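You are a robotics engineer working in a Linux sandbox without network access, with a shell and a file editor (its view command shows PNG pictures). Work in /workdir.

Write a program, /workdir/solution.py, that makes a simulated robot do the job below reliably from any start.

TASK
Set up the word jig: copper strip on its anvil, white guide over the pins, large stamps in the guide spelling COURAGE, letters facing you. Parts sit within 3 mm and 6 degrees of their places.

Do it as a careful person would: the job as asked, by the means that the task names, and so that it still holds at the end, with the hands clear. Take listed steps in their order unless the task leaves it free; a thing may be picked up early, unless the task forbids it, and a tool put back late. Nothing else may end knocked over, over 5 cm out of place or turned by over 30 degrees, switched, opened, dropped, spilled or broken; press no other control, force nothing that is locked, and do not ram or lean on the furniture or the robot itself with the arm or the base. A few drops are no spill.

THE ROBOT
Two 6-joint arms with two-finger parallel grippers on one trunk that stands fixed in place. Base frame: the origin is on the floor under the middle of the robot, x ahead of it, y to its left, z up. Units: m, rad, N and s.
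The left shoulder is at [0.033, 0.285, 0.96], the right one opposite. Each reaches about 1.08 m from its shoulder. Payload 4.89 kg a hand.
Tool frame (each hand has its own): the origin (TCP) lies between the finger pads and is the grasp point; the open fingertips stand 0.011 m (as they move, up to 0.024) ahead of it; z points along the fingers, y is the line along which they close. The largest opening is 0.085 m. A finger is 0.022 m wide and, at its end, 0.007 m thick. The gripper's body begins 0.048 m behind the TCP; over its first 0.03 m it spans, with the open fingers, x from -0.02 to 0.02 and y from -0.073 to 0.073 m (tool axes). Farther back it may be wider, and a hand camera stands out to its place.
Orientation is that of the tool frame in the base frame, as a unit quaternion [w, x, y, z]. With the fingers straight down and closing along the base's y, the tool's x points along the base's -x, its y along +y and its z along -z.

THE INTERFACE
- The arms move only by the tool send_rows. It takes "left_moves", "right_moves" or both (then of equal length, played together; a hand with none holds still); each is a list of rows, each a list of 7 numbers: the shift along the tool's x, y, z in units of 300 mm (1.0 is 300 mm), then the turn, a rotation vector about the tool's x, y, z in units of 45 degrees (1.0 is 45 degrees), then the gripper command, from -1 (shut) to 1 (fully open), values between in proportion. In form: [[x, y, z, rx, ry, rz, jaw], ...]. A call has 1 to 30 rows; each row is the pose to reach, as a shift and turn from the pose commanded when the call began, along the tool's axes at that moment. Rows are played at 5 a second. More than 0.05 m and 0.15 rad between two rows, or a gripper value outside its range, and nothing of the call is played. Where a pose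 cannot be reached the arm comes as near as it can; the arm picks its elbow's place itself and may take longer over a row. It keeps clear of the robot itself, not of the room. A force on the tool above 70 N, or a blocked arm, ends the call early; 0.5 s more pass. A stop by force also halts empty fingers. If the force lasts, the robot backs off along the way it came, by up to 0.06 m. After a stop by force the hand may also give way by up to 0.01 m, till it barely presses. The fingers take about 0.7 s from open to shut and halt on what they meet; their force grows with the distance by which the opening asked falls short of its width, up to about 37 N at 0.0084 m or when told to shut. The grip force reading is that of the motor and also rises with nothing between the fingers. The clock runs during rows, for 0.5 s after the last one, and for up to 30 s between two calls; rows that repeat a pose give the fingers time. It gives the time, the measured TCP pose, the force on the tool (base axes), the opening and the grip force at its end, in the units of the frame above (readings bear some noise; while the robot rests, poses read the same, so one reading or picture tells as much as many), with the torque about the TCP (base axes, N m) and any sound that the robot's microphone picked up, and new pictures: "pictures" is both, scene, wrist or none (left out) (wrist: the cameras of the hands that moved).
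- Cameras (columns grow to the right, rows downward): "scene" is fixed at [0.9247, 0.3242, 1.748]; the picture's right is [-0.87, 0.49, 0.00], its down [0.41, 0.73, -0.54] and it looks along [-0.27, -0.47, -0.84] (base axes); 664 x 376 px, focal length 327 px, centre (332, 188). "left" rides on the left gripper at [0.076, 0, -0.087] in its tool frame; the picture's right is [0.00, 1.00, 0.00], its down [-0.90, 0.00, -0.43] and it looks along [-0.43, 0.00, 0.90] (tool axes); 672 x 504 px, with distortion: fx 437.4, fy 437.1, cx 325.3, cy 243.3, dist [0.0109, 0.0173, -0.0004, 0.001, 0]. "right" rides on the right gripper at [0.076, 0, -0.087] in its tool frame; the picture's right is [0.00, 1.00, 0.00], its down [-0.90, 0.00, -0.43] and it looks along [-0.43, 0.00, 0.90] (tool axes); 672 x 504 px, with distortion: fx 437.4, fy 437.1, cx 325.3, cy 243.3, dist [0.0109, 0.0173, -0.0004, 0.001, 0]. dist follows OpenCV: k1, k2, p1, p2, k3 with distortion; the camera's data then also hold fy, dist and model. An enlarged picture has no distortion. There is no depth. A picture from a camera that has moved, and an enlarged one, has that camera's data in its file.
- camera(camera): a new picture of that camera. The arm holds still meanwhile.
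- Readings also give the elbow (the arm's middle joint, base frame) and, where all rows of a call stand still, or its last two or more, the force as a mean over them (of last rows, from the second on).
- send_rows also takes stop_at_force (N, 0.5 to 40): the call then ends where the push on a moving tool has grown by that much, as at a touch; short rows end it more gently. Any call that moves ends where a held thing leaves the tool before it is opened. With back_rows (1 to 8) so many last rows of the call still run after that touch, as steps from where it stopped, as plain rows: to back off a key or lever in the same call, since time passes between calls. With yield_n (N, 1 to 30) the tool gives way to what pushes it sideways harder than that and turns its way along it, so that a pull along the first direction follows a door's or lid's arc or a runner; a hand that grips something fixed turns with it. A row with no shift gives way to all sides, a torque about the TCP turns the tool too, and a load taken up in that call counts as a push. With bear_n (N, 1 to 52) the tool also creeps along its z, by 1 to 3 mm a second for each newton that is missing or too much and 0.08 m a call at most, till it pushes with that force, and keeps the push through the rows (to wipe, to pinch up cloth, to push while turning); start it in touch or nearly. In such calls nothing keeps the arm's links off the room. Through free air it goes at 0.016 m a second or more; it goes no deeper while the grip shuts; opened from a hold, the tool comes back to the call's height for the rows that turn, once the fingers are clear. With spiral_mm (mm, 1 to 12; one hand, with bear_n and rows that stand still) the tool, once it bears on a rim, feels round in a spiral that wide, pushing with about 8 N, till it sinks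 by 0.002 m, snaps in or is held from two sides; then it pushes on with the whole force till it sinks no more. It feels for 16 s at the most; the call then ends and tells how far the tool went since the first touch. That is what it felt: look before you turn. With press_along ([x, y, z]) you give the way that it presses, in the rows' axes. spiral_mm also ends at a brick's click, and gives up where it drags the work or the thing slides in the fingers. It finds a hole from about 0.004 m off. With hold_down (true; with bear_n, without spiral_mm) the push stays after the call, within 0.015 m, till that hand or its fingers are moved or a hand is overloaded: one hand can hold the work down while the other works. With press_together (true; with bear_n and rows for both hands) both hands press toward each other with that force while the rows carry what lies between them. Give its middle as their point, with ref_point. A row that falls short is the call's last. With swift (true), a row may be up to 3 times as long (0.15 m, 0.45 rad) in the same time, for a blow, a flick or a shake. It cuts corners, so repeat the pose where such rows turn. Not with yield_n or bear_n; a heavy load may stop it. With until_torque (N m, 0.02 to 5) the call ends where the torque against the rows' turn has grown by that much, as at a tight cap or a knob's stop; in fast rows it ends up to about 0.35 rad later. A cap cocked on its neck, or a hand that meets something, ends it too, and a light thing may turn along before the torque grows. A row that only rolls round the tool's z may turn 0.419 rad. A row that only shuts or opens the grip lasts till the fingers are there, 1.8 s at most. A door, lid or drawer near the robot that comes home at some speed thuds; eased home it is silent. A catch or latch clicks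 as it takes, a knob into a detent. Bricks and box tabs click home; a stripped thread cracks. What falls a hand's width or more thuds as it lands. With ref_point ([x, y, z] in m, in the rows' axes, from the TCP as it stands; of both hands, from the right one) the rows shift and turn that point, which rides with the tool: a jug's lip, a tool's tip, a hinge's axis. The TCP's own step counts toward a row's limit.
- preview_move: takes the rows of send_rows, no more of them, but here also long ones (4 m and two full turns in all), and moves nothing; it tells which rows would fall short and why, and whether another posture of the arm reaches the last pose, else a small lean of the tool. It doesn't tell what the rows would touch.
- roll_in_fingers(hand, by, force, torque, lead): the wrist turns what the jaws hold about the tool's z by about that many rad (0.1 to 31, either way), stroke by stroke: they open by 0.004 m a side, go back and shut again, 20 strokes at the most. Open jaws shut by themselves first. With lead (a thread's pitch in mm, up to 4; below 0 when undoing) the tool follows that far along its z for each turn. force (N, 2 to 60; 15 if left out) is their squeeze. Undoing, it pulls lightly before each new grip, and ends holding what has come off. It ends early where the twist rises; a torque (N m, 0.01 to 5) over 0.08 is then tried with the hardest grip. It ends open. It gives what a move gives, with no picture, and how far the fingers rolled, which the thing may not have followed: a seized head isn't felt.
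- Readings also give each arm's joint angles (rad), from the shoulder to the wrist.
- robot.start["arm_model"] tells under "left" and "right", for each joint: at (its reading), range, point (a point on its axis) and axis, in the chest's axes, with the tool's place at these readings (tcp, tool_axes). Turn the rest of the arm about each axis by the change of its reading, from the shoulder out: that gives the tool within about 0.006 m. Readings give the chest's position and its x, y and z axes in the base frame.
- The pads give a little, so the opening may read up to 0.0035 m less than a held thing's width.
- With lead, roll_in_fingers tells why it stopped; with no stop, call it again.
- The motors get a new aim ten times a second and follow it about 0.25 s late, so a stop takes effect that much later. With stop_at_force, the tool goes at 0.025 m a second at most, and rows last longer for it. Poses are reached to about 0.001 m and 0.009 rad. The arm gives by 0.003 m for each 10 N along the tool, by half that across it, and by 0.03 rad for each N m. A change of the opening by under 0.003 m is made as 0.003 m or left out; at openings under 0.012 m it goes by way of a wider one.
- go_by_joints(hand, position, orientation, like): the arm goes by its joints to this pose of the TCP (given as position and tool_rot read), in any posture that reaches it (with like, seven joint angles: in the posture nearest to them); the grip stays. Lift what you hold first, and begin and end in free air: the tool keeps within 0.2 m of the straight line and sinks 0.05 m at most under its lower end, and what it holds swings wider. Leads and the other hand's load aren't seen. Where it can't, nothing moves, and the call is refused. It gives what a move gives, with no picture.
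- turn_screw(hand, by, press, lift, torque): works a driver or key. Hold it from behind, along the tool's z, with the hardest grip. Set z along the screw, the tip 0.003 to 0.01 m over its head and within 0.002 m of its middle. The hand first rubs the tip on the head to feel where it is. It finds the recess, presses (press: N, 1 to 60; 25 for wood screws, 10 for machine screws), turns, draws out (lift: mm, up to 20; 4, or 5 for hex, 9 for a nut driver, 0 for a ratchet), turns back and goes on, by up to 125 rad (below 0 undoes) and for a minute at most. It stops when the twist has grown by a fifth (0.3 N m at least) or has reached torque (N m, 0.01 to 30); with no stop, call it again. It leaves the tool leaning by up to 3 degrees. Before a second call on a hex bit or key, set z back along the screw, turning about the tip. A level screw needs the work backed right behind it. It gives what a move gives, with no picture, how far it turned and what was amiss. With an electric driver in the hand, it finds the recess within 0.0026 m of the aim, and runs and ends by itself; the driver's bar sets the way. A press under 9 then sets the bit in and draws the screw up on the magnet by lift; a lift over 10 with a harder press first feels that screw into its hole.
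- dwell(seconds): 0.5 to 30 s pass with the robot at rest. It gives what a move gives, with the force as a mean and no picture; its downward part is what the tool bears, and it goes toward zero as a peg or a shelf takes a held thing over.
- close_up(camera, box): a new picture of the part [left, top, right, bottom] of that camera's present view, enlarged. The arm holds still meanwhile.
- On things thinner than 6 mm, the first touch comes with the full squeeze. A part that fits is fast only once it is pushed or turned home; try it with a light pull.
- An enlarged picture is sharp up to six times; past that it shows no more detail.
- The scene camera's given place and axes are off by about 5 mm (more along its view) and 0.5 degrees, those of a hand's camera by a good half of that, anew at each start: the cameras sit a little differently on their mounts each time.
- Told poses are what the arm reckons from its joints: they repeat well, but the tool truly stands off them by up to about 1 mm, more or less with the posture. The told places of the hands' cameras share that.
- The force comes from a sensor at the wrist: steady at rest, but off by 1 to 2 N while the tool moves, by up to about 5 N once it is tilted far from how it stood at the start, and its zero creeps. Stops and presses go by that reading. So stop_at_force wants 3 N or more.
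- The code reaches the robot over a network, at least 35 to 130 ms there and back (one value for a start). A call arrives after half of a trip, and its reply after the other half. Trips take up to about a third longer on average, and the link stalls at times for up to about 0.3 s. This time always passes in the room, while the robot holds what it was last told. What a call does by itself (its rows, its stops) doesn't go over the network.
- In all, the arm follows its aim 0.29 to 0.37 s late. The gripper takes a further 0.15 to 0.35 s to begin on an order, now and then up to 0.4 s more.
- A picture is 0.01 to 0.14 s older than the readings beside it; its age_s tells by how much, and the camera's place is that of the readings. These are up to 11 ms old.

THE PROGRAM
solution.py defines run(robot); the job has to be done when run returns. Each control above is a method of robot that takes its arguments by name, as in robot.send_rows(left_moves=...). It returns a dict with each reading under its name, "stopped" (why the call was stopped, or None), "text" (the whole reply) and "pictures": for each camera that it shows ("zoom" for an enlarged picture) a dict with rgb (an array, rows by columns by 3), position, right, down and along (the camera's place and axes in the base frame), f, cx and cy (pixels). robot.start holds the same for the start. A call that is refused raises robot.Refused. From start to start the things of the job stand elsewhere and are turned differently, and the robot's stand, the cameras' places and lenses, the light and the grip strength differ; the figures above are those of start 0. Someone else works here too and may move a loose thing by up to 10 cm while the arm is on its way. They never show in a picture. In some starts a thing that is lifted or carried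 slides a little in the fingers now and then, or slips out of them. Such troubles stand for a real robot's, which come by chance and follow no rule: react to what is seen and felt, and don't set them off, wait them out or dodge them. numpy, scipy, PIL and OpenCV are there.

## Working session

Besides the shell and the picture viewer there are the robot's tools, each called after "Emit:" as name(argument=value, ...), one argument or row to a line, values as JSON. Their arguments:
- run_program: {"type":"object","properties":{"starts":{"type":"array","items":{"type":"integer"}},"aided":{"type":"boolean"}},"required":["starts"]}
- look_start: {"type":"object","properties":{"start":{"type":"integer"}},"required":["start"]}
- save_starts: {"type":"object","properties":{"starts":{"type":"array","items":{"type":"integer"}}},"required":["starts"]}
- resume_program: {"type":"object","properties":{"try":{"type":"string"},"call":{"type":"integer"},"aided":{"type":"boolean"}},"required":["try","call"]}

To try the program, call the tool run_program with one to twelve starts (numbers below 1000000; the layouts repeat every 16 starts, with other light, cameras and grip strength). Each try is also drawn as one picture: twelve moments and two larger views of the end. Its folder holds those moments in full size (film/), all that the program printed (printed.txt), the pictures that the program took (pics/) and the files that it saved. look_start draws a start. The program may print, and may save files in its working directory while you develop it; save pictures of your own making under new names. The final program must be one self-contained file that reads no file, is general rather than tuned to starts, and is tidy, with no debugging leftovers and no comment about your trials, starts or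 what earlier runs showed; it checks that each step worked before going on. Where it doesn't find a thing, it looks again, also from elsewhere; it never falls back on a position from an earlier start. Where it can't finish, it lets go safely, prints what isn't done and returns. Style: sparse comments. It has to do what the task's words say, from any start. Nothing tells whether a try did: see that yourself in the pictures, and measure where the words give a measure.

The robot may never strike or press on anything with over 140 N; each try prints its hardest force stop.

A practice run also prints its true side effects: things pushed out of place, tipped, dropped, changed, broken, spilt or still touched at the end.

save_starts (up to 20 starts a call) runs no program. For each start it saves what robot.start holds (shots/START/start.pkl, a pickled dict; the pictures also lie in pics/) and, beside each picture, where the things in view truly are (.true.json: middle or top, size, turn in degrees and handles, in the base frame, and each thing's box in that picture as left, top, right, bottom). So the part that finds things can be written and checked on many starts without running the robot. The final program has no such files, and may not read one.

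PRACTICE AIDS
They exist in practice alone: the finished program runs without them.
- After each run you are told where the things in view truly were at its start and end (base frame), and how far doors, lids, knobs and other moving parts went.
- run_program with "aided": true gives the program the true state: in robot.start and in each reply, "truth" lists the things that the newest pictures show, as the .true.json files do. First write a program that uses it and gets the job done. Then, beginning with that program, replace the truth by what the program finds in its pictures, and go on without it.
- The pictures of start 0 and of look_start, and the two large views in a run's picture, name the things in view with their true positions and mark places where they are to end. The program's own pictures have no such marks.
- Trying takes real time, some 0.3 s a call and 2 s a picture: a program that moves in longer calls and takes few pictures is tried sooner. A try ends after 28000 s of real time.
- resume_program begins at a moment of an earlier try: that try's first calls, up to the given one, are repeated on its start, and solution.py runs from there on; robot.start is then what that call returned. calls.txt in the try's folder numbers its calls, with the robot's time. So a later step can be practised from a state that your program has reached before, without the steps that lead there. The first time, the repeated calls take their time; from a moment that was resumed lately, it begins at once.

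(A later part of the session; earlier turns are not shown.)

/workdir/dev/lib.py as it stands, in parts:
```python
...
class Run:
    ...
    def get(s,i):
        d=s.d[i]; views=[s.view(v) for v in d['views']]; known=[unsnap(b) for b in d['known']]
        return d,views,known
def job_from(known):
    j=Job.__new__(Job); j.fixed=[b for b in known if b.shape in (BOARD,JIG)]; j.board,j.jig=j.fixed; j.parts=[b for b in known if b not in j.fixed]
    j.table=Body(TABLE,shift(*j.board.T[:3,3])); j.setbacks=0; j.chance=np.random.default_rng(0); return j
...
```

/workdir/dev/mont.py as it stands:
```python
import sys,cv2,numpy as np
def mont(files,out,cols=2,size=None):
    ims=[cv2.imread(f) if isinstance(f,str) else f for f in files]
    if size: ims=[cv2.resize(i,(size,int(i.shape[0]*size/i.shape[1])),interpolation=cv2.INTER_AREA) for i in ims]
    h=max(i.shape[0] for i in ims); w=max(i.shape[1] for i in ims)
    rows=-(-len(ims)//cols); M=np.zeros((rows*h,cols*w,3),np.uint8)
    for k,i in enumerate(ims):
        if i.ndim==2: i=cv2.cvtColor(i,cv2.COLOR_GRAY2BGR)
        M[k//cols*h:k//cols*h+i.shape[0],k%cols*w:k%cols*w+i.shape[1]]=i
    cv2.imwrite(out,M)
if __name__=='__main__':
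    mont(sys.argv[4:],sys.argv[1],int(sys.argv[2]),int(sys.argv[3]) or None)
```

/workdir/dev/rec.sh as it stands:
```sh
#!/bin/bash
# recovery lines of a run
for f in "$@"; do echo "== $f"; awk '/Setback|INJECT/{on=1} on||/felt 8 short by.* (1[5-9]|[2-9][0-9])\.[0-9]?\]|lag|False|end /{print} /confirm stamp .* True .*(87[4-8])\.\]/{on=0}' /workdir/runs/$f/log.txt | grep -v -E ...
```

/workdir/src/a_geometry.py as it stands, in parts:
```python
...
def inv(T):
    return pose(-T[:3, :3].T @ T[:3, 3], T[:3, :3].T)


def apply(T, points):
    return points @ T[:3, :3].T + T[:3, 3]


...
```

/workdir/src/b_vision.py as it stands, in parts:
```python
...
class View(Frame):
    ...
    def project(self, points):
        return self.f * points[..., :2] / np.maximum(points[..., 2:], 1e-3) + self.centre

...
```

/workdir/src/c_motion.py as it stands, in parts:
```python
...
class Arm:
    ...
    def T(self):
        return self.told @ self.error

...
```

Emit:
run_program(
  starts=[39,40,41,42,43,44],
  aided=true,
)

```text
start 39: the program ran to its end; ended at 635 s after 294 calls; force stops 0; side effects: none; picture: runs/013_start39/film.png
truly, at the start (base frame, m): copper strip middle [0.79, -0.108, 0.822], turned -90.0 degrees; stamp guide middle [0.895, 0.1, 0.821], turned -90.0 degrees; large letter stamp middle [0.88, 0.324, 0.846], turned -90.0 degrees; large letter stamp middle [0.88, -0.092, 0.846], turned -90.0 degrees; large letter stamp middle [0.88, -0.156, 0.846], turned -90.0 degrees; large letter stamp middle [0.88, -0.124, 0.846], turned -90.0 degrees; large letter stamp middle [0.88, 0.356, 0.846], turned -90.0 degrees; large letter stamp middle [0.88, 0.26, 0.846], turned -90.0 degrees; large letter stamp middle [0.88, 0.292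, 0.846], turned -90.0 degrees; spare letter stamp middle [0.88, -0.06, 0.846], turned -90.0 degrees; word jig middle [0.795, 0.1, 0.842], turned -90.0 degrees
truly, at the end (base frame, m): copper strip middle [0.795, 0.099, 0.838], turned -90.0 degrees; stamp guide middle [0.796, 0.1, 0.857], turned -90.0 degrees; large letter stamp middle [0.796, 0.154, 0.876], turned -90.0 degrees; large letter stamp middle [0.795, 0.136, 0.876], turned -90.0 degrees; large letter stamp middle [0.79, 0.3, 0.814], turned 180.0 degrees; large letter stamp middle [0.88, -0.124, 0.846], turned -90.0 degrees; large letter stamp middle [0.88, 0.356, 0.846], turned -90.0 degrees; large letter stamp middle [0.88, 0.26, 0.846], turned -90.0 degrees; large letter stamp middle [0.88, 0.292, 0.846], turned -90.0 degrees
truly, parts that move: silverware drawer slides from 0 (shut) to 330 (open) mm: 0 at the start, 0 to 0 on the way, 0 at the end; silver blank length turns from 0 (shut) to 75 (open) degrees: 0 at the start, 0 to 0 on the way, 0 at the end; tool drawer slides from 0 (shut) to 330 (open) mm: 0 at the start, 0 to 0 on the way, 0 at the end
Setback: the stamp slipped out of the fingers.
Setback: something is in the way of the fingers at the stamp.
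Setback: something is in the way of the fingers at the stamp.
Setback: something is in the way of the fingers at the stamp.
Not in place: U, R, A, G, E.

start 40: the program ran to its end; ended at 587 s after 320 calls; force stops 0; side effects: none; picture: runs/013_start40/film.png
truly, at the start (base frame, m): copper strip middle [0.69, -0.158, 0.822], turned -90.0 degrees; stamp guide middle [0.795, 0.05, 0.821], turned -90.0 degrees; large letter stamp middle [0.78, 0.274, 0.846], turned -90.0 degrees; large letter stamp middle [0.78, -0.142, 0.846], turned -90.0 degrees; large letter stamp middle [0.78, -0.206, 0.846], turned -90.0 degrees; large letter stamp middle [0.78, -0.174, 0.846], turned -90.0 degrees; large letter stamp middle [0.78, 0.306, 0.846], turned -90.0 degrees; large letter stamp middle [0.78, 0.21, 0.846], turned -90.0 degrees; large letter stamp middle [0.78, 0.242, 0.846], turned -90.0 degrees; brass key tag middle [0.895, 0.45, 0.801], turned -85.0 degrees; finished cuff bracelet middle [0.902, 0.351, 0.803], turned -10.0 degrees; spare letter stamp middle [0.78, -0.11, 0.846], turned -90.0 degrees; word jig middle [0.695, 0.05, 0.842], turned -90.0 degrees
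truly, at the end (base frame, m): stamp guide middle [0.695, 0.05, 0.857], turned -90.0 degrees; large letter stamp middle [0.695, 0.104, 0.876], turned -90.0 degrees; large letter stamp middle [0.695, 0.086, 0.876], turned -90.0 degrees; large letter stamp middle [0.695, 0.068, 0.876], turned -90.0 degrees; large letter stamp middle [0.695, 0.05, 0.876], turned -90.0 degrees; large letter stamp middle [0.695, 0.032, 0.876], turned -90.0 degrees; large letter stamp middle [0.695, 0.015, 0.876], turned -90.0 degrees; large letter stamp middle [0.695, -0.003, 0.876], turned -90.0 degrees
truly, parts that move: silverware drawer slides from 0 (shut) to 330 (open) mm: 0 at the start, 0 to 0 on the way, 0 at the end; silver blank length turns from 0 (shut) to 75 (open) degrees: 0 at the start, 0 to 0 on the way, 0 at the end; tool drawer slides from 0 (shut) to 330 (open) mm: 0 at the start, 0 to 0 on the way, 0 at the end; silver blank length turns from 0 (shut) to 75 (open) degrees: 0 at the start, 0 to 0 on the way, 0 at the end; silver blank length turns from 0 (shut) to 75 (open) degrees: 0 at the start, 0 to 0 on the way, 0 at the end; silver blank length turns from 0 (shut) to 75 (open) degrees: 0 at the start, 0 to 0 on the way, 0 at the end
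Setback: the stamp slipped out of the fingers.
The jig is set up for COURAGE.

start 41: the program ran to its end; ended at 277 s after 137 calls; force stops 0; side effects: none; picture: runs/013_start41/film.png
truly, at the start (base frame, m): copper strip middle [0.69, -0.258, 0.822], turned -90.0 degrees; stamp guide middle [0.795, -0.05, 0.821], turned -90.0 degrees; large letter stamp middle [0.78, 0.174, 0.846], turned -90.0 degrees; large letter stamp middle [0.78, -0.242, 0.846], turned -90.0 degrees; large letter stamp middle [0.78, -0.306, 0.846], turned -90.0 degrees; large letter stamp middle [0.78, -0.274, 0.846], turned -90.0 degrees; large letter stamp middle [0.78, 0.206, 0.846], turned -90.0 degrees; large letter stamp middle [0.78, 0.11, 0.846], turned -90.0 degrees; large letter stamp middle [0.78, 0.142, 0.846], turned -90.0 degrees; spare letter stamp middle [0.78, -0.21, 0.846], turned -90.0 degrees; finished cuff bracelet middle [0.902, 0.25, 0.803], turned -10.0 degrees; brass key tag middle [0.895, 0.35, 0.801], turned -85.0 degrees; word jig middle [0.695, -0.05, 0.842], turned -90.0 degrees; blue work board middle [0.735, -0.05, 0.815], turned -90.0 degrees
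truly, at the end (base frame, m): copper strip middle [0.649, -0.258, 0.81], turned -91.0 degrees; stamp guide middle [0.795, -0.05, 0.821], turned -90.0 degrees; large letter stamp middle [0.78, 0.174, 0.846], turned -90.0 degrees; large letter stamp middle [0.78, -0.242, 0.846], turned -90.0 degrees; large letter stamp middle [0.78, -0.306, 0.846], turned -90.0 degrees; large letter stamp middle [0.78, -0.274, 0.846], turned -90.0 degrees; large letter stamp middle [0.78, 0.206, 0.846], turned -90.0 degrees; large letter stamp middle [0.78, 0.11, 0.846], turned -90.0 degrees; large letter stamp middle [0.78, 0.142, 0.846], turned -90.0 degrees
truly, parts that move: silverware drawer slides from 0 (shut) to 330 (open) mm: 0 at the start, 0 to 0 on the way, 0 at the end; silver blank length turns from 0 (shut) to 75 (open) degrees: 0 at the start, 0 to 0 on the way, 0 at the end; tool drawer slides from 0 (shut) to 330 (open) mm: 0 at the start, 0 to 0 on the way, 0 at the end
Setback: the strip slipped out of the fingers.
Setback: the fingers didn't close on the strip.
Setback: there is no way to take the strip.
Setback: there is no way to take the strip.
Not in place: the strip, the guide, C, O, U, R, A, G, E.

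start 42: the program ran to its end; ended at 595 s after 311 calls; force stops 0; side effects: none; picture: runs/013_start42/film.png
truly, at the start (base frame, m): copper strip middle [0.74, -0.108, 0.822], turned -90.0 degrees; stamp guide middle [0.845, 0.1, 0.821], turned -90.0 degrees; large letter stamp middle [0.83, 0.324, 0.846], turned -90.0 degrees; large letter stamp middle [0.83, -0.092, 0.846], turned -90.0 degrees; large letter stamp middle [0.83, -0.156, 0.846], turned -90.0 degrees; large letter stamp middle [0.83, -0.124, 0.846], turned -90.0 degrees; large letter stamp middle [0.83, 0.356, 0.846], turned -90.0 degrees; large letter stamp middle [0.83, 0.26, 0.846], turned -90.0 degrees; large letter stamp middle [0.83, 0.292, 0.846], turned -90.0 degrees; spare letter stamp middle [0.83, -0.06, 0.846], turned -90.0 degrees; word jig middle [0.745, 0.1, 0.842], turned -90.0 degrees
truly, at the end (base frame, m): copper strip middle [0.745, 0.1, 0.838], turned -90.0 degrees; stamp guide middle [0.745, 0.1, 0.857], turned -90.0 degrees; large letter stamp middle [0.746, 0.154, 0.876], turned -90.0 degrees; large letter stamp middle [0.745, 0.136, 0.876], turned -90.0 degrees; large letter stamp middle [0.746, 0.118, 0.876], turned -90.0 degrees; large letter stamp middle [0.745, 0.1, 0.876], turned -90.0 degrees; large letter stamp middle [0.745, 0.082, 0.876], turned -90.0 degrees; large letter stamp middle [0.745, 0.064, 0.876], turned -90.0 degrees; large letter stamp middle [0.745, 0.045, 0.876], turned -90.0 degrees
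truly, parts that move: silverware drawer slides from 0 (shut) to 330 (open) mm: 0 at the start, 0 to 0 on the way, 0 at the end; silver blank length turns from 0 (shut) to 75 (open) degrees: 0 at the start, 0 to 0 on the way, 0 at the end; tool drawer slides from 0 (shut) to 330 (open) mm: 0 at the start, 0 to 0 on the way, 0 at the end; silver blank length turns from 0 (shut) to 75 (open) degrees: 0 at the start, 0 to 0 on the way, 0 at the end; silver blank length turns from 0 (shut) to 75 (open) degrees: 0 at the start, 0 to 0 on the way, 0 at the end; silver blank length turns from 0 (shut) to 75 (open) degrees: 0 at the start, 0 to 0 on the way, 0 at the end
Setback: the stamp slipped out of the fingers.
The jig is set up for COURAGE.

start 43: the program ran to its end; ended at 1695 s after 950 calls; force stops 0; side effects: none; picture: runs/013_start43/film.png
truly, at the start (base frame, m): copper strip middle [0.79, -0.108, 0.822], turned -90.0 degrees; stamp guide middle [0.895, 0.1, 0.821], turned -90.0 degrees; large letter stamp middle [0.88, 0.324, 0.846], turned -90.0 degrees; large letter stamp middle [0.88, -0.092, 0.846], turned -90.0 degrees; large letter stamp middle [0.88, -0.156, 0.846], turned -90.0 degrees; large letter stamp middle [0.88, -0.124, 0.846], turned -90.0 degrees; large letter stamp middle [0.88, 0.356, 0.846], turned -90.0 degrees; large letter stamp middle [0.88, 0.26, 0.846], turned -90.0 degrees; large letter stamp middle [0.88, 0.292, 0.846], turned -90.0 degrees; word jig middle [0.795, 0.1, 0.842], turned -90.0 degrees; spare letter stamp middle [0.88, -0.06, 0.846], turned -90.0 degrees; blue work board middle [0.835, 0.1, 0.815], turned -90.0 degrees
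truly, at the end (base frame, m): copper strip middle [0.795, 0.1, 0.838], turned -90.0 degrees; stamp guide middle [0.795, 0.1, 0.857], turned -90.0 degrees; large letter stamp middle [0.795, 0.154, 0.876], turned -90.0 degrees; large letter stamp middle [0.795, 0.136, 0.876], turned -90.0 degrees; large letter stamp middle [0.795, 0.118, 0.876], turned -90.0 degrees; large letter stamp middle [0.795, 0.101, 0.876], turned -90.0 degrees; large letter stamp middle [0.797, 0.088, 0.904], turned -86.0 degrees; large letter stamp middle [0.88, 0.26, 0.846], turned -90.0 degrees; large letter stamp middle [0.88, 0.292, 0.846], turned -90.0 degrees
truly, parts that move: silverware drawer slides from 0 (shut) to 330 (open) mm: 0 at the start, 0 to 0 on the way, 0 at the end; silver blank length turns from 0 (shut) to 75 (open) degrees: 0 at the start, 0 to 0 on the way, 0 at the end; tool drawer slides from 0 (shut) to 330 (open) mm: 0 at the start, 0 to 0 on the way, 0 at the end; stock drawer slides from 0 (shut) to 330 (open) mm: 0 at the start, 0 to 0 on the way, 0 at the end; silver blank length turns from 0 (shut) to 75 (open) degrees: 0 at the start, 0 to 0 on the way, 0 at the end; silver blank length turns from 0 (shut) to 75 (open) degrees: 0 at the start, 0 to 0 on the way, 0 at the end; silver blank length turns from 0 (shut) to 75 (open) degrees: 0 at the start, 0 to 0 on the way, 0 at the end
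Setback: the stamp slipped out of the fingers.
Setback: the stamp A isn't in sight.
Setback: the stamp A isn't in sight.
Setback: the stamp A isn't in sight.
Not in place: A, G, E.

start 44: the program ran to its end; ended at 1364 s after 687 calls; force stops 0; side effects: none; picture: runs/013_start44/film.png
truly, at the start (base frame, m): copper strip middle [0.69, -0.158, 0.822], turned -90.0 degrees; stamp guide middle [0.795, 0.05, 0.821], turned -90.0 degrees; large letter stamp middle [0.78, 0.274, 0.846], turned -90.0 degrees; large letter stamp middle [0.78, -0.142, 0.846], turned -90.0 degrees; large letter stamp middle [0.78, -0.206, 0.846], turned -90.0 degrees; large letter stamp middle [0.78, -0.174, 0.846], turned -90.0 degrees; large letter stamp middle [0.78, 0.306, 0.846], turned -90.0 degrees; large letter stamp middle [0.78, 0.21, 0.846], turned -90.0 degrees; large letter stamp middle [0.78, 0.242, 0.846], turned -90.0 degrees; finished cuff bracelet middle [0.902, 0.351, 0.803], turned -10.0 degrees; word jig middle [0.695, 0.05, 0.842], turned -90.0 degrees; brass key tag middle [0.895, 0.45, 0.801], turned -85.0 degrees; spare letter stamp middle [0.78, -0.11, 0.846], turned -90.0 degrees; blue work board middle [0.735, 0.05, 0.815], turned -90.0 degrees; small letter stamp middle [0.915, 0.153, 0.803], turned -96.0 degrees; small letter stamp middle [0.92, 0.121, 0.803], turned -82.0 degrees
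truly, at the end (base frame, m): stamp guide middle [0.696, 0.05, 0.857], turned -90.0 degrees; large letter stamp middle [0.695, 0.104, 0.876], turned -90.0 degrees; large letter stamp middle [0.696, 0.086, 0.876], turned -90.0 degrees; large letter stamp middle [0.696, 0.068, 0.876], turned -90.0 degrees; large letter stamp middle [0.696, 0.05, 0.876], turned -90.0 degrees; large letter stamp middle [0.696, 0.032, 0.876], turned -90.0 degrees; large letter stamp middle [0.696, 0.014, 0.876], turned -90.0 degrees; large letter stamp middle [0.696, -0.004, 0.876], turned -90.0 degrees
truly, parts that move: silver blank length turns from 0 (shut) to 75 (open) degrees: 0 at the start, 0 to 0 on the way, 0 at the end; silverware drawer slides from 0 (shut) to 330 (open) mm: 0 at the start, 0 to 0 on the way, 0 at the end; tool drawer slides from 0 (shut) to 330 (open) mm: 0 at the start, 0 to 0 on the way, 0 at the end; silver blank length turns from 0 (shut) to 75 (open) degrees: 0 at the start, 0 to 0 on the way, 0 at the end; silver blank length turns from 0 (shut) to 75 (open) degrees: 0 at the start, 0 to 0 on the way, 0 at the end; silver blank length turns from 0 (shut) to 75 (open) degrees: 0 at the start, 0 to 0 on the way, 0 at the end
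Setback: the stamp slipped out of the fingers.
Setback: the stamp slipped out of the fingers.
Setback: the stamp slipped out of the fingers.
Setback: the stamp slipped out of the fingers.
Setback: the stamp slipped out of the fingers.
The jig is set up for COURAGE.
```

```bash
cd /workdir && dev/rec.sh 013_start39 013_start41; dev/rec.sh 013_start43 | head -40
```

```text
== 013_start39
c33 examine strip False fit0.91 from [819 126 822] to [819 106 822] r[1 -3 0] err[28.9 214.2 -0.2] y -90.0 tilt 0 axis [-0 100 1]
c146 INJECTED DROP stamp
[292 c151] >>> Setback: the stamp slipped out of the fingers.
c178 candidates stamp 0.45@1 0.17@33 0.15@20 0.14@26
c195 examine stamp U True fit0.73 U:0.97/s0.76 from [842 140 814] to [841 140 814] r[-76 65 75] err[-0.1 0.6 -0.5] y 8.0 tilt 90 axis [-14 99 -0]
c195 plan stamp none 4.1s
c195 plan stamp U left cost 2.1/4.0 open 85 depth 7 z [2 -0 -100] cam [99 14 2] tip [2 -6.8 -0 ] goal [890 100 813] 5.2s
c200 confirm stamp U True n194 s0.60>0.77 moved [0.2 -0.3 0.2 -0.8 0.8 0.7] [841 140 813] r[-77 65 75] err[0.2 0.8 -0.7] y 8.0 tilt 90 -:0.00/s0.77
c202 felt 8 short by [0.3 -0.2 4.3]
[414 c202] >>> Setback: something is in the way of the fingers at the stamp.
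c213 confirm stamp U True n580 s0.47>0.58 moved [-0.2 0.2 0.3 0.7 -1.5 -1.3] [841 140 814] r[-76 64 75] err[-0.1 1.1 -0.5] y 8.0 tilt 90 -:0.00/s0.58
c229 plan stamp none 4.1s
c229 plan stamp U left cost 2.1/5.6 open 85 depth 7 z [2 1 -100] cam [99 15 3] tip [2 -6.8 0 ] goal [890 100 813] 5.5s
c233 confirm stamp U True n194 s0.57>0.77 moved [-0 -0.4 -0.3 -0.4 1.1 1 ] [841 140 814] r[-76 65 75] err[0.3 0.9 -0.4] y 8.0 tilt 90 -:0.00/s0.77
c235 felt 8 short by [-1.1 -0.1 3.5]
[496 c235] >>> Setback: something is in the way of the fingers at the stamp.
c249 confirm stamp U True n796 s0.47>0.62 moved [-0.2 0.1 0.3 0.6 -1.1 -5.3] [841 140 814] r[-77 60 71] err[0.2 1.2 -0.2] y 8.0 tilt 90 -:0.00/s0.62
c265 plan stamp none 3.6s
c265 plan stamp U left cost 2.2/4.2 open 85 depth 9 z [-8 -0 -100] cam [99 14 -7] tip [2.1 -4.5 0 ] goal [790 300 813] 5.2s
c269 confirm stamp U True n194 s0.53>0.70 moved [0 -0.4 -0.3 -0.2 0.8 2.9] [842 140 814] r[-77 63 73] err[0.7 1 -0.2] y 8.0 tilt 90 -:0.00/s0.70
c278 held stamp s0.69 w74.8 moved [0.2 0.6 0.2 -0.3 -0.3 2 ] [846 299 896] r[69 68 -68] err[0.4 0.2 -0.6] y -180.0 tilt 89
c283 confirm stamp U True n194 s0.77>0.77 [790 300 813] r[69 69 -69] err[0.4 0.1 -0.8] y 180.0 tilt 90 -:0.00/s0.77
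c283 plan stamp U left cost 2.8/4.9 open 28 depth 7 z [-0 62 -79] cam [-0 79 62] tip [-4.8 0 0 ] goal [880 324 846] 4.2s
c287 confirm stamp U True n128 s0.52>0.72 moved [-0.3 -0.5 0.1 0.6 0.4 0 ] [790 300 813] r[70 69 -69] err[-0.2 0 -0.5] y 180.0 tilt 90 -:0.00/s0.72
c289 felt 8 short by [-0 -1 4.1]
[625 c289] >>> Setback: something is in the way of the fingers at the stamp.
[635 c294] >>> Not in place: U, R, A, G, E.
c294 end 793s real, cpu 285
== 013_start41
c33 examine strip False fit0.90 from [719 -46 822] to [720 -11 819] r[-0 -30 0] err[29.9 247.2 -2.5] y -90.0 tilt 0 axis [-0 100 -0]
[148 c69] >>> Setback: the strip slipped out of the fingers.
c85 candidates strip 0.67@2 0.47@83 0.21@69 0.20@60
c93 examine strip True fit0.93 from [647 -258 808] to [646 -258 809] r[0 1 -0] err[-0.6 0 -0.7] y -90.0 tilt 0 axis [0 100 1]
c93 plan strip right cost 5.0/7.3 open 31 depth 2 z [-2 1 -100] cam [0 100 1] tip [-0 -12.9 -1 ] goal [695 -50 837] 0.5s
[215 c100] >>> Setback: the fingers didn't close on the strip.
c114 confirm strip True n696 s0.18>0.90 moved [3 -0.4 -0.7 0.4 -1.7 -0.4] [650 -258 809] r[0 -1 -1] err[0.8 -0.1 -1.2] y -91.0 tilt 0
c114 plan strip none 0.6s
[238 c114] >>> Setback: there is no way to take the strip.
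c133 plan strip none 0.5s
[270 c133] >>> Setback: there is no way to take the strip.
[277 c137] >>> Not in place: the strip, the guide, C, O, U, R, A, G, E.
c137 end 318s real, cpu 61
== 013_start43
c31 examine strip False fit0.90 from [819 120 822] to [819 101 822] r[0 -3 -0] err[28.7 209.2 -0.5] y -90.0 tilt 0 axis [0 100 0]
c115 INJECTED DROP stamp
c123 held stamp s0.69 w10.0 moved [0 -2 4.3 2.9 0.1 -0 ] [845 152 920] r[3 0 -0] err[0.1 -2.2 -4.1] y -90.0 tilt 1
c128 confirm stamp C True n107 s0.56>0.56 [795 154 876] r[-0 -0 -0] err[0.1 -0.1 -0.4] y -90.0 tilt 0 C:0.96/s0.71
c191 INJECTED DROP stamp
[377 c196] >>> Setback: the stamp slipped out of the fingers.
c219 candidates stamp 0.18@124 0.12@171
c238 examine stamp False fit0.41 C:0.18/s0.41 -:0.00/s0.38 from [695 143 802] to [691 109 808] r[-81 47 46] err[-104.1 8.2 -68.4] y -90.0 tilt 2 axis [1 100 -0]
c238 find stamp False 38s
c293 candidates stamp 0.27@143 0.25@215 0.23@196 0.09@144
c313 examine stamp False fit0.44 -:0.00/s0.44 A:0.39/s0.46 from [750 340 812] to [751 343 808] r[-85 35 35] err[-129 51.5 -37.5] y -90.0 tilt 0 axis [0 100 -0]
c332 examine stamp False fit0.22 E:0.26/s0.22 -:0.00/s0.21 from [977 -252 844] to [1003 -284 826] r[-65 -28 25] err[123.3 -223.6 -20.4] y -90.0 tilt 0 axis [-57 75 34]
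c349 examine stamp False fit0.16 E:0.19/s0.16 -:0.00/s0.16 from [982 -227 833] to [1008 -236 811] r[-36 -34 70] err[127.7 -176 -34.8] y -90.0 tilt 0 axis [-71 12 69]
c349 find stamp False 87s
c408 candidates stamp 0.18@216
c422 examine stamp False fit0.32 A:0.30/s0.32 -:0.00/s0.31 from [1005 -235 831] to [1033 -246 791] r[-1 -42 -28] err[153.2 -186.3 -55 ] y -90.0 tilt 0 axis [-64 18 75]
c422 find stamp False 45s
[775 c422] >>> Setback: the stamp A isn't in sight.
c435 candidates stamp 0.18@247 0.18@286 0.14@262 0.11@234
c445 examine stamp False fit0.41 A:0.33/s0.41 -:0.00/s0.42 from [1096 -177 816] to [1105 -174 814] r[-25 -77 19] err[224.9 -114.5 -31.6] y -90.0 tilt 0 axis [-98 11 16]
c453 examine stamp False fit0.36 -:0.00/s0.36 E:0.19/s0.34 from [1125 -207 827] to [1130 -210 829] r[-11 -130 -92] err[249.7 -150.3 -16.5] y -90.0 tilt 0 axis [-20 93 -30]
c470 examine stamp False fit0.28 -:0.00/s0.28 E:0.41/s0.27 from [1055 -253 824] to [1052 -230 819] r[-40 124 98] err[171.6 -169.8 -26.9] y -90.0 tilt 0 axis [-6 97 -25]
c470 find stamp False 49s
c519 candidates stamp 0.27@145 0.22@208 0.13@140
c539 examine stamp False fit0.43 -:0.00/s0.43 A:0.33/s0.47 from [750 347 813] to [751 344 808] r[-85 35 35] err[-129 51.6 -37.5] y -90.0 tilt 0 axis [0 100 -0]
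c560 examine stamp False fit0.23 A:0.30/s0.23 -:0.00/s0.20 from [980 -242 839] to [1004 -270 824] r[-47 -31 17] err[124 -210.1 -22.1] y -90.0 tilt 0 axis [-57 61 55]
c579 examine stamp False fit0.15 E:0.32/s0.16 -:0.00/s0.16 from [747 332 831] to [744 332 829] r[29 -70 97] err[-135.7 39.5 -17.4] y -90.0 tilt 0 axis [-19 -89 42]
c579 find stamp False 84s
c640 candidates stamp 0.18@211 0.15@207 0.15@207 0.10@130
c660 examine stamp False fit0.32 E:0.23/s0.32 -:0.00/s0.30 from [991 -239 830] to [1007 -270 817] r[-66 -11 35] err[127.3 -210.3 -28.9] y -90.0 tilt 0 axis [-44 80 41]
c679 examine stamp False fit0.36 R:0.18/s0.36 -:0.00/s0.33 from [1024 -205 814] to [1035 -192 815] r[91 -6 -67] err[155.2 -131.7 -31.3] y -90.0 tilt 0 axis [-71 -69 10]
c696 examine stamp False fit0.25 -:0.00/s0.25 R:0.17/s0.20 from [1036 -196 832] to [1048 -216 805] r[126 39 -1] err[168.2 -156 -40.7] y -90.0 tilt 0 axis [22 -72 -66]
c696 find stamp False 90s
[1238 c696] >>> Setback: the stamp A isn't in sight.
c718 candidates stamp 0.19@275 0.17@257 0.14@292 0.14@247
c726 examine stamp False fit0.40 -:0.00/s0.40 E:0.53/s0.32 from [1113 -205 840] to [1118 -199 834] r[-22 -136 -76] err[237.9 -139.4 -12.3] y -90.0 tilt 0 axis [-20 86 -47]
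c743 examine stamp False fit0.37 R:0.07/s0.37 -:0.00/s0.33 from [1010 -280 818] to [1024 -298 812] r[-76 -14 40] err[144.4 -238.3 -34.3] y -90.0 tilt 0 axis [-55 80 25]
c758 examine stamp False fit0.29 -:0.00/s0.29 E:0.44/s0.27 from [1073 -278 822] to [1085 -279 818] r[61 90 17] err[205.3 -218.7 -27.9] y -90.0 tilt 0 axis [88 -35 -31]
c758 find stamp False 57s
```

```bash
cd /workdir && dev/rec.sh 013_start44 013_start40 013_start42 | grep -v -E "confirm stamp . True|examine strip" | cut -c1-170; python - <<'E'
exec(open('/workdir/dev/lib.py').read())
r=Run('013_start43')
i=[i for i,d in enumerate(r.d) if d['tag']=='find' and d['calls']==219][0]; print(i)
d,views,known=r.get(i); j=job_from(known); ims=[]
x=np.array([0.797,0.088,0.904])
for v in views:
    im=cv2.resize(v.rgb[...,::-1].astype(np.uint8),None,fx=2,fy=2); eye=v.T@v.mount.T
    u=v.project(apply(inv(eye),x[None]))[0]*2; u=np.clip(u.astype(int),(220,180),(1344-220,1008-180)); ims.append(im[u[1]-180:u[1]+180,u[0]-220:u[0]+220])
mont(ims,'/workdir/tmp/m.png',4,440)
E
```

```text
== 013_start44
c107 INJECTED DROP stamp
[234 c112] >>> Setback: the stamp slipped out of the fingers.
c144 candidates stamp 0.26@1 0.08@94 0.05@105
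c161 examine stamp C True fit0.66 C:0.94/s0.77 from [752 241 846] to [752 242 845] r[0 -0 -1] err[0.4 0.6 -0.7] y -90.0 tilt 0 axis [-1 -0 100]
c161 plan stamp C left cost 0.9/0.8 open 28 depth 18 z [18 -0 -98] cam [-98 2 -18] tip [6.8 -0 21.4] goal [696 104 875] 0.1s
c172 held stamp s0.74 w10.0 moved [-0.2 0.1 -0.2 0.2 0.4 0 ] [744 104 913] r[0 0 0] err[0.4 0 -2.7] y -90.0 tilt 0
c217 INJECTED DROP stamp
[429 c222] >>> Setback: the stamp slipped out of the fingers.
c248 candidates stamp 0.40@2 0.15@22 0.10@33 0.09@26
c261 examine stamp U True fit0.68 U:0.94/s0.72 from [799 91 813] to [799 91 813] r[5 -90 3] err[1.1 0.7 -0.8] y -85.0 tilt 90 axis [-100 -9 -0]
c261 plan stamp none 3.6s
c261 plan stamp U left cost 1.4/2.4 open 28 depth 7 z [0 3 -100] cam [-100 -9 -0] tip [-2 -0 -7.1] goal [791 50 813] 2.6s
c270 held stamp s0.70 w10.0 moved [0.6 0.1 0.6 0 0.4 0 ] [745 52 837] r[-69 -69 -70] err[-0.1 0.5 -1 ] y 180.0 tilt 89
c275 plan stamp U left cost 1.8/4.6 open 28 depth 9 z [0 -61 -79] cam [-0 -79 61] tip [2.8 0 -0 ] goal [781 -142 845] 2.8s
c290 held stamp s0.63 w10.0 moved [-1.1 0 -0.3 -0.1 -1.3 0 ] [746 -142 904] r[-2 -0 -180] err[0.8 -0.1 0.2] y 90.0 tilt 0
c292 felt 8 short by [-0.1 -0.2 3.9]
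c307 plan stamp U right cost 0.8/1.3 open 28 depth 18 z [0 0 -100] cam [-0 100 0] tip [0 -4.5 19.5] goal [696 68 875] 0.4s
c319 held stamp s0.70 w10.0 moved [0 1.9 0 -0.4 0.2 0.1] [745 70 915] r[-0 0 0] err[-0.1 1.7 -2.2] y -90.0 tilt 0
c350 INJECTED DROP stamp
[706 c355] >>> Setback: the stamp slipped out of the fingers.
c386 candidates stamp 0.49@1 0.09@39 0.08@30
c402 examine stamp A True fit0.74 A:0.96/s0.74 from [760 116 813] to [761 116 813] r[88 22 21] err[0.7 0.2 -1.4] y -2.0 tilt 90 axis [46 -89 -0]
c402 plan stamp A left cost 1.7/4.7 open 28 depth 9 z [-23 44 -87] cam [-39 77 50] tip [0 1.5 0 ] goal [781 274 845] 3.2s
c414 held stamp s0.70 w10.0 moved [0.1 0.6 -0.1 0.4 0.1 -0 ] [745 275 877] r[0 -0 0] err[0.3 0.1 -1.2] y -90.0 tilt 0
c416 felt 8 short by [-0 -0.1 3.3]
c428 plan stamp A left cost 0.8/1.2 open 28 depth 18 z [0 0 -100] cam [-0 100 0] tip [-0 -4.5 19.5] goal [696 32 875] 0.4s
c439 held stamp s0.64 w10.0 moved [-0.1 -1.1 0.2 0.5 0.3 0 ] [746 31 914] r[0 0 -0] err[0.8 -0.9 -1.9] y -90.0 tilt 0
c454 INJECTED DROP stamp
[896 c459] >>> Setback: the stamp slipped out of the fingers.
c483 candidates stamp 0.36@1 0.16@137 0.07@29
c500 examine stamp G True fit0.63 G:0.92/s0.73 from [740 52 845] to [740 52 845] r[0 -0 -1] err[0.1 -0.1 -0.6] y -90.0 tilt 0 axis [-1 -0 100]
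c500 plan stamp G left cost 0.9/1.3 open 28 depth 18 z [18 -0 -98] cam [-98 2 -18] tip [2.3 -0 21.4] goal [781 274 845] 1.2s
c510 held stamp s0.73 w10.0 moved [1.2 -0 -1.8 -0.1 -0.1 0 ] [747 274 876] r[-0 0 0] err[1.6 0.2 -1.7] y -90.0 tilt 1
c525 plan stamp G left cost 0.8/1.2 open 28 depth 18 z [0 0 -100] cam [-0 100 0] tip [-0 -4.5 19.5] goal [696 14 875] 0.4s
c536 held stamp s0.65 w10.0 moved [-0.1 -0.4 0.3 0.3 0.2 0 ] [746 13 915] r[0 0 0] err[0.2 -0.6 -1.8] y -90.0 tilt 0
c550 INJECTED DROP stamp
[1070 c555] >>> Setback: the stamp slipped out of the fingers.
c591 candidates stamp 0.42@2 0.20@25 0.12@26 0.05@63
c609 examine stamp E True fit0.67 E:0.91/s0.67 from [746 -25 813] to [746 -25 813] r[90 -1 -4] err[0.9 0.1 -1.1] y 1.0 tilt 90 axis [-6 -100 -0]
c609 plan stamp none 3.7s
c609 plan stamp E right cost 2.1/2.8 open 85 depth 7 z [-4 0 -100] cam [-100 6 4] tip [-6.8 -2 0 ] goal [791 0 813] 3.1s
c620 held stamp s0.69 w74.8 moved [0.4 -0.3 0.3 0 -0.1 2.1] [745 0 923] r[-2 -127 -127] err[-0.5 -0.6 -0.5] y 170.0 tilt 90
c625 plan stamp E left cost 2.7/4.8 open 28 depth 7 z [0 -83 -56] cam [1 -56 83] tip [-0 7 0] goal [781 -174 845] 3.2s
c642 held stamp s0.69 w10.0 moved [0.2 1.1 0.6 -0.4 0.2 -0.1] [745 -172 897] r[-0 0 -0] err[0.5 0.4 -1.1] y -90.0 tilt 0
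c659 plan stamp E right cost 0.8/1.3 open 28 depth 18 z [0 0 -100] cam [0 -100 -0] tip [-0 -4.5 19.5] goal [696 -4 875] 0.5s
c669 held stamp s0.71 w10.0 moved [0 2.2 0.4 -0.6 0.2 0 ] [746 -1 915] r[-1 0 0] err[-0.4 1.6 -1.1] y -90.0 tilt 0
c687 end 1222s real, cpu 201
== 013_start40
c114 INJECTED DROP stamp
c118 lag left 3 rows [0.9 6.4] [745 270 921]
c121 held stamp s0.60 w10.0 moved [0.8 6.1 -6.9 -9 -0.9 -0.1] [746 110 908] r[-9 -1 -0] err[0.9 0.6 5.1] y -90.0 tilt 7
c124 felt 8 short by [-0 0.5 8.4]
c170 INJECTED DROP stamp
[328 c175] >>> Setback: the stamp slipped out of the fingers.
c199 candidates stamp 0.48@1 0.15@36 0.11@36 0.07@39
c216 examine stamp R True fit0.76 R:0.96/s0.76 from [712 -167 813] to [712 -168 814] r[-5 -90 -4] err[-0.2 -0.8 -0.2] y -96.0 tilt 90 axis [-99 10 -0]
c216 plan stamp R right cost 1.7/3.9 open 28 depth 9 z [50 -6 -86] cam [-86 8 -50] tip [1.5 -0 -0 ] goal [780 -175 846] 4.2s
c227 held stamp s0.73 w10.0 moved [0.4 -0.2 0.2 -0.3 0.4 -0 ] [746 -175 879] r[0 0 -90] err[0.3 -1.4 -0.1] y -180.0 tilt 1
c229 felt 8 short by [0.1 0.2 3.7]
c241 plan stamp R right cost 0.9/1.2 open 28 depth 18 z [17 -0 -98] cam [-98 0 -17] tip [0 -2.2 21.4] goal [695 49 876] 0.4s
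c251 held stamp s0.75 w10.0 moved [-0.1 1.3 -0.3 -1 0.4 -0 ] [744 51 915] r[-1 0 -0] err[0.3 1.3 -1 ] y -90.0 tilt 1
c320 end 590s real, cpu 73
== 013_start42
[301 c149] >>> Setback: the stamp slipped out of the fingers.
c183 candidates stamp 0.36@1 0.16@135 0.06@26 0.04@20
c201 examine stamp U True fit0.67 U:0.94/s0.77 from [795 -41 846] to [795 -41 846] r[0 -0 -2] err[-0.6 -0.3 -0.3] y -90.0 tilt 0 axis [-0 -0 100]
c201 plan stamp U right cost 0.9/1.3 open 28 depth 18 z [1 18 -98] cam [-4 -98 -18] tip [0 -2.2 21.4] goal [745 118 875] 1.5s
c212 held stamp s0.70 w10.0 moved [-0.1 -0.5 -0.7 -0.5 0.1 0 ] [745 118 923] r[-0 -0 -0] err[-0.4 -1.1 -0.3] y -91.0 tilt 0
c311 end 580s real, cpu 72
53
```

View /workdir/tmp/m.png

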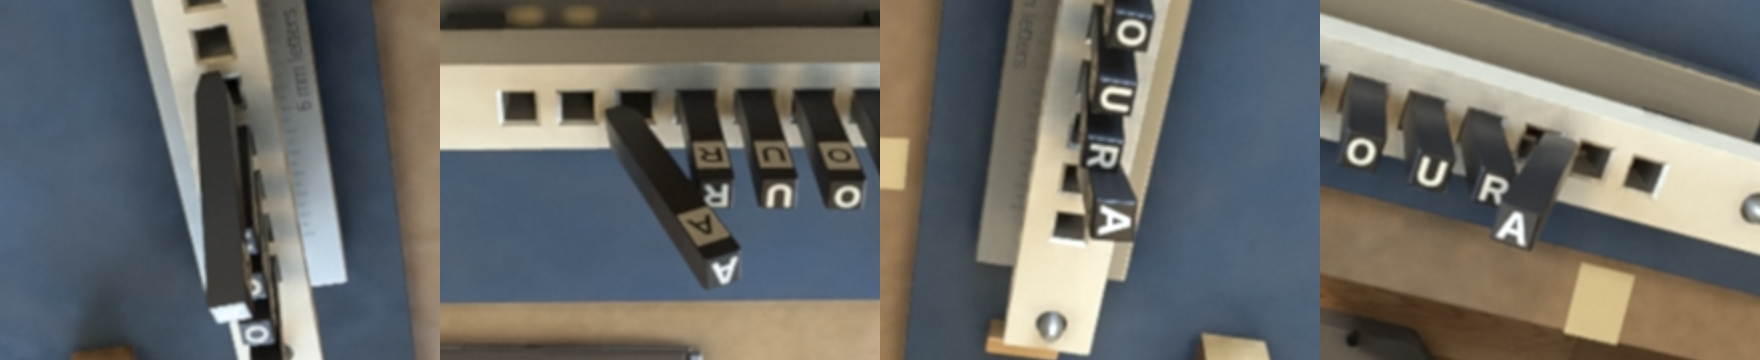

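```bash
cd /workdir && wc -l src/*.py && cat src/a_geometry.py
```

```text
  207 src/a_geometry.py
  383 src/b_vision.py
  168 src/c_motion.py
  562 src/d_job.py
 1320 total
"""Sets up the word jig: strip on the anvil, guide over the pins, stamps spelling the word."""
import contextlib
import copy
import functools
import itertools
from collections import namedtuple

import cv2
import numpy as np
from scipy.spatial.transform import Rotation

WORD = "COURAGE"
MM = 0.001
DEG = np.pi / 180
X, Y, Z = np.eye(3)
TABLE_HEIGHT = 0.8


class Trouble(Exception):
    """A step did not work."""


# ---------------------------------------------------------------- poses, as 4 x 4 matrices

def pose(position=(0, 0, 0), rotation=np.eye(3)):
    T = np.eye(4)
    T[:3, :3], T[:3, 3] = rotation, position
    return T


def shift(x=0.0, y=0.0, z=0.0):
    return pose((x, y, z))


def turn(vector):
    return pose(rotation=cv2.Rodrigues(np.asarray(vector, float))[0])


def inv(T):
    return pose(-T[:3, :3].T @ T[:3, 3], T[:3, :3].T)


def apply(T, points):
    return points @ T[:3, :3].T + T[:3, 3]


def twist(T):
    return np.r_[T[:3, 3], Rotation.from_matrix(T[:3, :3]).as_rotvec()]


def untwist(step):
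    return shift(*step[:3]) @ turn(step[3:])


def gap(A, B):
    """Distance and angle between two poses."""
    step = twist(inv(A) @ B)
    return np.linalg.norm(step[:3]), np.linalg.norm(step[3:])


def unit(v):
    return v / np.linalg.norm(v, axis=-1, keepdims=True)


CORNERS = np.array(list(itertools.product((-1, 1), repeat=3)))
QUARTERS = [turn(Z * k * np.pi / 2) for k in range(4)]


# ---------------------------------------------------------------- shapes of the things, in mm

def rectangle(x, y, z, hx, hy):
    return np.array([(x - hx, y - hy, z), (x + hx, y - hy, z), (x + hx, y + hy, z), (x - hx, y + hy, z)], float)


def circle(x, y, z, radius):
    return np.array([(x + radius * np.cos(a), y + radius * np.sin(a), z) for a in np.arange(0, 360, 30) * DEG])


class Shape:
    """Edges, to find a thing in a picture, and boxes, for what it hides and blocks."""

    def __init__(self, name, spacing, colour=None, rolls=(), lying=np.eye(4)):
        self.name, self.spacing = name, spacing
        self.rolls = rolls  # about its length, in degrees: first guesses at how it lies
        self.lying = lying  # the turn that lays it flat along y
        self.colour = colour  # of r, g and b: greater on the thing than around it
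        self.samples = np.zeros((0, 4, 3))  # point, direction, normals of the two faces
        self.boxes = np.zeros((0, 2, 3))  # centre, half size

    @property
    def half(self):
        return self.boxes[0, 1]

    def edge(self, a, b, face, other_face=None):
        a, b = np.asarray(a, float), np.asarray(b, float)
        count = max(1, round(np.linalg.norm(b - a) / self.spacing))
        faces = [face, face if other_face is None else other_face]
        rows = [[(a + (b - a) * (i + 0.5) / count) * MM, unit(b - a), *faces] for i in range(count)]
        self.samples = np.concatenate([self.samples, rows])

    def outline(self, ring):
        for a, b in zip(ring, np.roll(ring, -1, 0)):
            self.edge(a, b, Z)

    def loft(self, *rings):
        """A solid through rectangles that are given from the bottom up."""
        sides = [unit(np.cross(np.roll(low, -1, 0) - low, high - low)) for low, high in zip(rings, rings[1:])]
        faces = [[-Z] * 4, *sides, [Z] * 4]
        for (k, ring), i in itertools.product(enumerate(rings), range(4)):
            self.edge(ring[i], ring[(i + 1) % 4], faces[k][i], faces[k + 1][i])
            if k:
                self.edge(rings[k - 1][i], ring[i], faces[k][i], faces[k][i - 1])

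    def box(self, x, y, z):
        ends = np.array([x, y, z]) * MM
        self.boxes = np.concatenate([self.boxes, [[ends.mean(1), np.ptp(ends, axis=1) / 2]]])
        return self

    def block(self, x, y, z):
        self.loft(*[rectangle(np.mean(x), np.mean(y), h, np.ptp(x) / 2, np.ptp(y) / 2) for h in z])
        return self.box(x, y, z)


GUIDE_HOLES = [54 - 18 * i for i in range(7)]
RACK_HOLES = (-48, -16, 16, 48)
RACK_SEATS = [shift(45 * MM, (rack + hole) * MM, 42 * MM) for rack in (-208, 208) for hole in RACK_HOLES]
STRIP_SEAT, GUIDE_SEAT = shift(z=21 * MM), shift(z=40 * MM)
STAMP_SEATS = [shift(0, y * MM, 19.5 * MM) for y in GUIDE_HOLES]

TABLE = Shape("table", 0).box((-400, 900), (-900, 900), (-100, -4.5))
BOARD = Shape("board", 4, lambda r, g, b: b / r).block((-95, 95), (-290, 290), (-4.5, 4.5))
JIG = Shape("jig", 3, lambda r, g, b: r + g).block((-29.5, 29.5), (-108, 108), (-8, 8))
STRIP = Shape("strip", 2, lambda r, g, b: (r / g) ** 2, (0, -35, 35)).box((-6.35, 6.35), (-76, 76), (-1, 1))
GUIDE = Shape("guide", 3, lambda r, g, b: b, (0, -25, 25, -90, 90)).block((-15, 15), (-106, 106), (-12, 12))
STAMP = Shape("stamp", 1.5, None, (0, -30, 30), turn(X * np.pi / 2)).box((-5, 5), (-5, 5), (-37.5, 37.5))


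def add_details():
    JIG.block((-5.25, 5.25), (-76, 76), (8, 20))
    STAMP.loft(*[rectangle(0, 0, z, half, half) for z, half in ((-37.5, 2.8), (-30.5, 4.85), (37.4, 4.85))])
    end = np.array([(np.copysign(2.35, np.cos(a)) + 4 * np.cos(a), 72 + 4 * np.sin(a), 1)
                    for a in np.linspace(0, np.pi, 14)])
    STRIP.outline(np.concatenate([end, end * (-1, -1, 1)]))
    for y in GUIDE_HOLES:
        GUIDE.outline(rectangle(0, y, 12, 6, 6))
    for side in (-1, 1):
        rack, rest, pin = 208 * side, 54.7 * side - 208, 94 * side
        BOARD.block((31, 59), (rack - 66, rack + 66), (4.5, 27))
        for hole in RACK_HOLES:
            BOARD.outline(rectangle(45, rack + hole, 27, 6, 6))
        BOARD.block((-60, -30), (rest - 4, rest + 4), (4.5, 16.5))
        JIG.box((-10.5, 10.5), (79 * side, 82 * side), (8, 26))
        for wall in ((-10.5, -8), (8, 10.5)):
            JIG.box(wall, (61.5 * side, 82 * side), (8, 26))
        JIG.box((-8, 8), (pin - 8, pin + 8), (8, 28)).box((-4, 4), (pin - 4, pin + 4), (28, 59))
        GUIDE.outline(circle(0, pin, 12, 5))


add_details()


def fingertip(opening):
    """How far the fingertips stand ahead of the TCP."""
    return np.sqrt(0.0575 ** 2 - (opening / 2 - 0.0055) ** 2) - 0.033


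@functools.cache
def hand_shape(opening):
    inner, tip = opening / 2 / MM, fingertip(opening) / MM
    heel = tip - 37.5
    hand = Shape("hand", 1.5).box((-40, 40), (-45, 45), (-250, -78)).box((40, 100), (-25, 25), (-130, -72))
    hand.box((-20, 20), (-55 - 0.45 * inner, 55 + 0.45 * inner), (-78, -50))
    for side in (-1, 1):
        face, rubber, back = side * inner, side * (inner + 1.7), side * (inner + 7)
        for y in (face, rubber, back):
            hand.edge((11, y, heel), (11, y, tip - 3), X)
        hand.edge((11, face, heel), (11, back, heel), X)
        hand.edge((10.2, face, tip - 0.8), (10.2, back, tip - 0.8), X)
        hand.edge((-8, face, tip), (8, face, tip), -side * Y)
        hand.edge((-11, face, heel), (-11, face, tip - 3), -side * Y)
        hand.edge((-11, face, heel), (11, face, heel), -side * Y)
        hand.box((-10.8, 10.8), (face, back), (heel, tip - 0.5))
        hand.box((-8, 8), (back, side * (inner + 14)), (heel, tip - 7))
        hand.box((-20, 20), (side * (inner + 3), side * (inner + 34)), (-60, heel - 4))
    return hand


class Obstacles:
    def __init__(self, bodies):
        self.centres = np.concatenate([apply(body.T, body.shape.boxes[:, 0]) for body in bodies])
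        self.halves = np.concatenate([body.shape.boxes[:, 1] for body in bodies])
        self.axes = np.array([body.T[:3, :3].T for body in bodies for _ in body.shape.boxes])

    def gaps(self, shape, T):
        """The gap between each box of the shape and each obstacle, by separating axes."""
        own = np.broadcast_to(T[:3, :3].T, self.axes.shape)
        crossed = unit(np.cross(own[:, :, None], self.axes[:, None]).reshape(-1, 9, 3) + 1e-9)
        tests = np.concatenate([own, self.axes, crossed], 1)
        theirs = np.abs(tests @ self.axes.transpose(0, 2, 1)) @ self.halves[..., None]
        ours = np.abs(tests @ T[:3, :3]) @ shape.boxes[:, 1].T
        apart = np.abs(tests @ (apply(T, shape.boxes[:, 0]).T - self.centres[..., None]))
        return (apart - theirs - ours).max(1)

    def crowding(self, opening, T):
        """A cost for a hand that is close to things, infinite if it meets them."""
        gaps = self.gaps(hand_shape(opening), T)
        return np.inf if gaps.min() < 0.2 * MM else 0.6 * np.square(np.maximum(1 - gaps / (5 * MM), 0)).sum()
```

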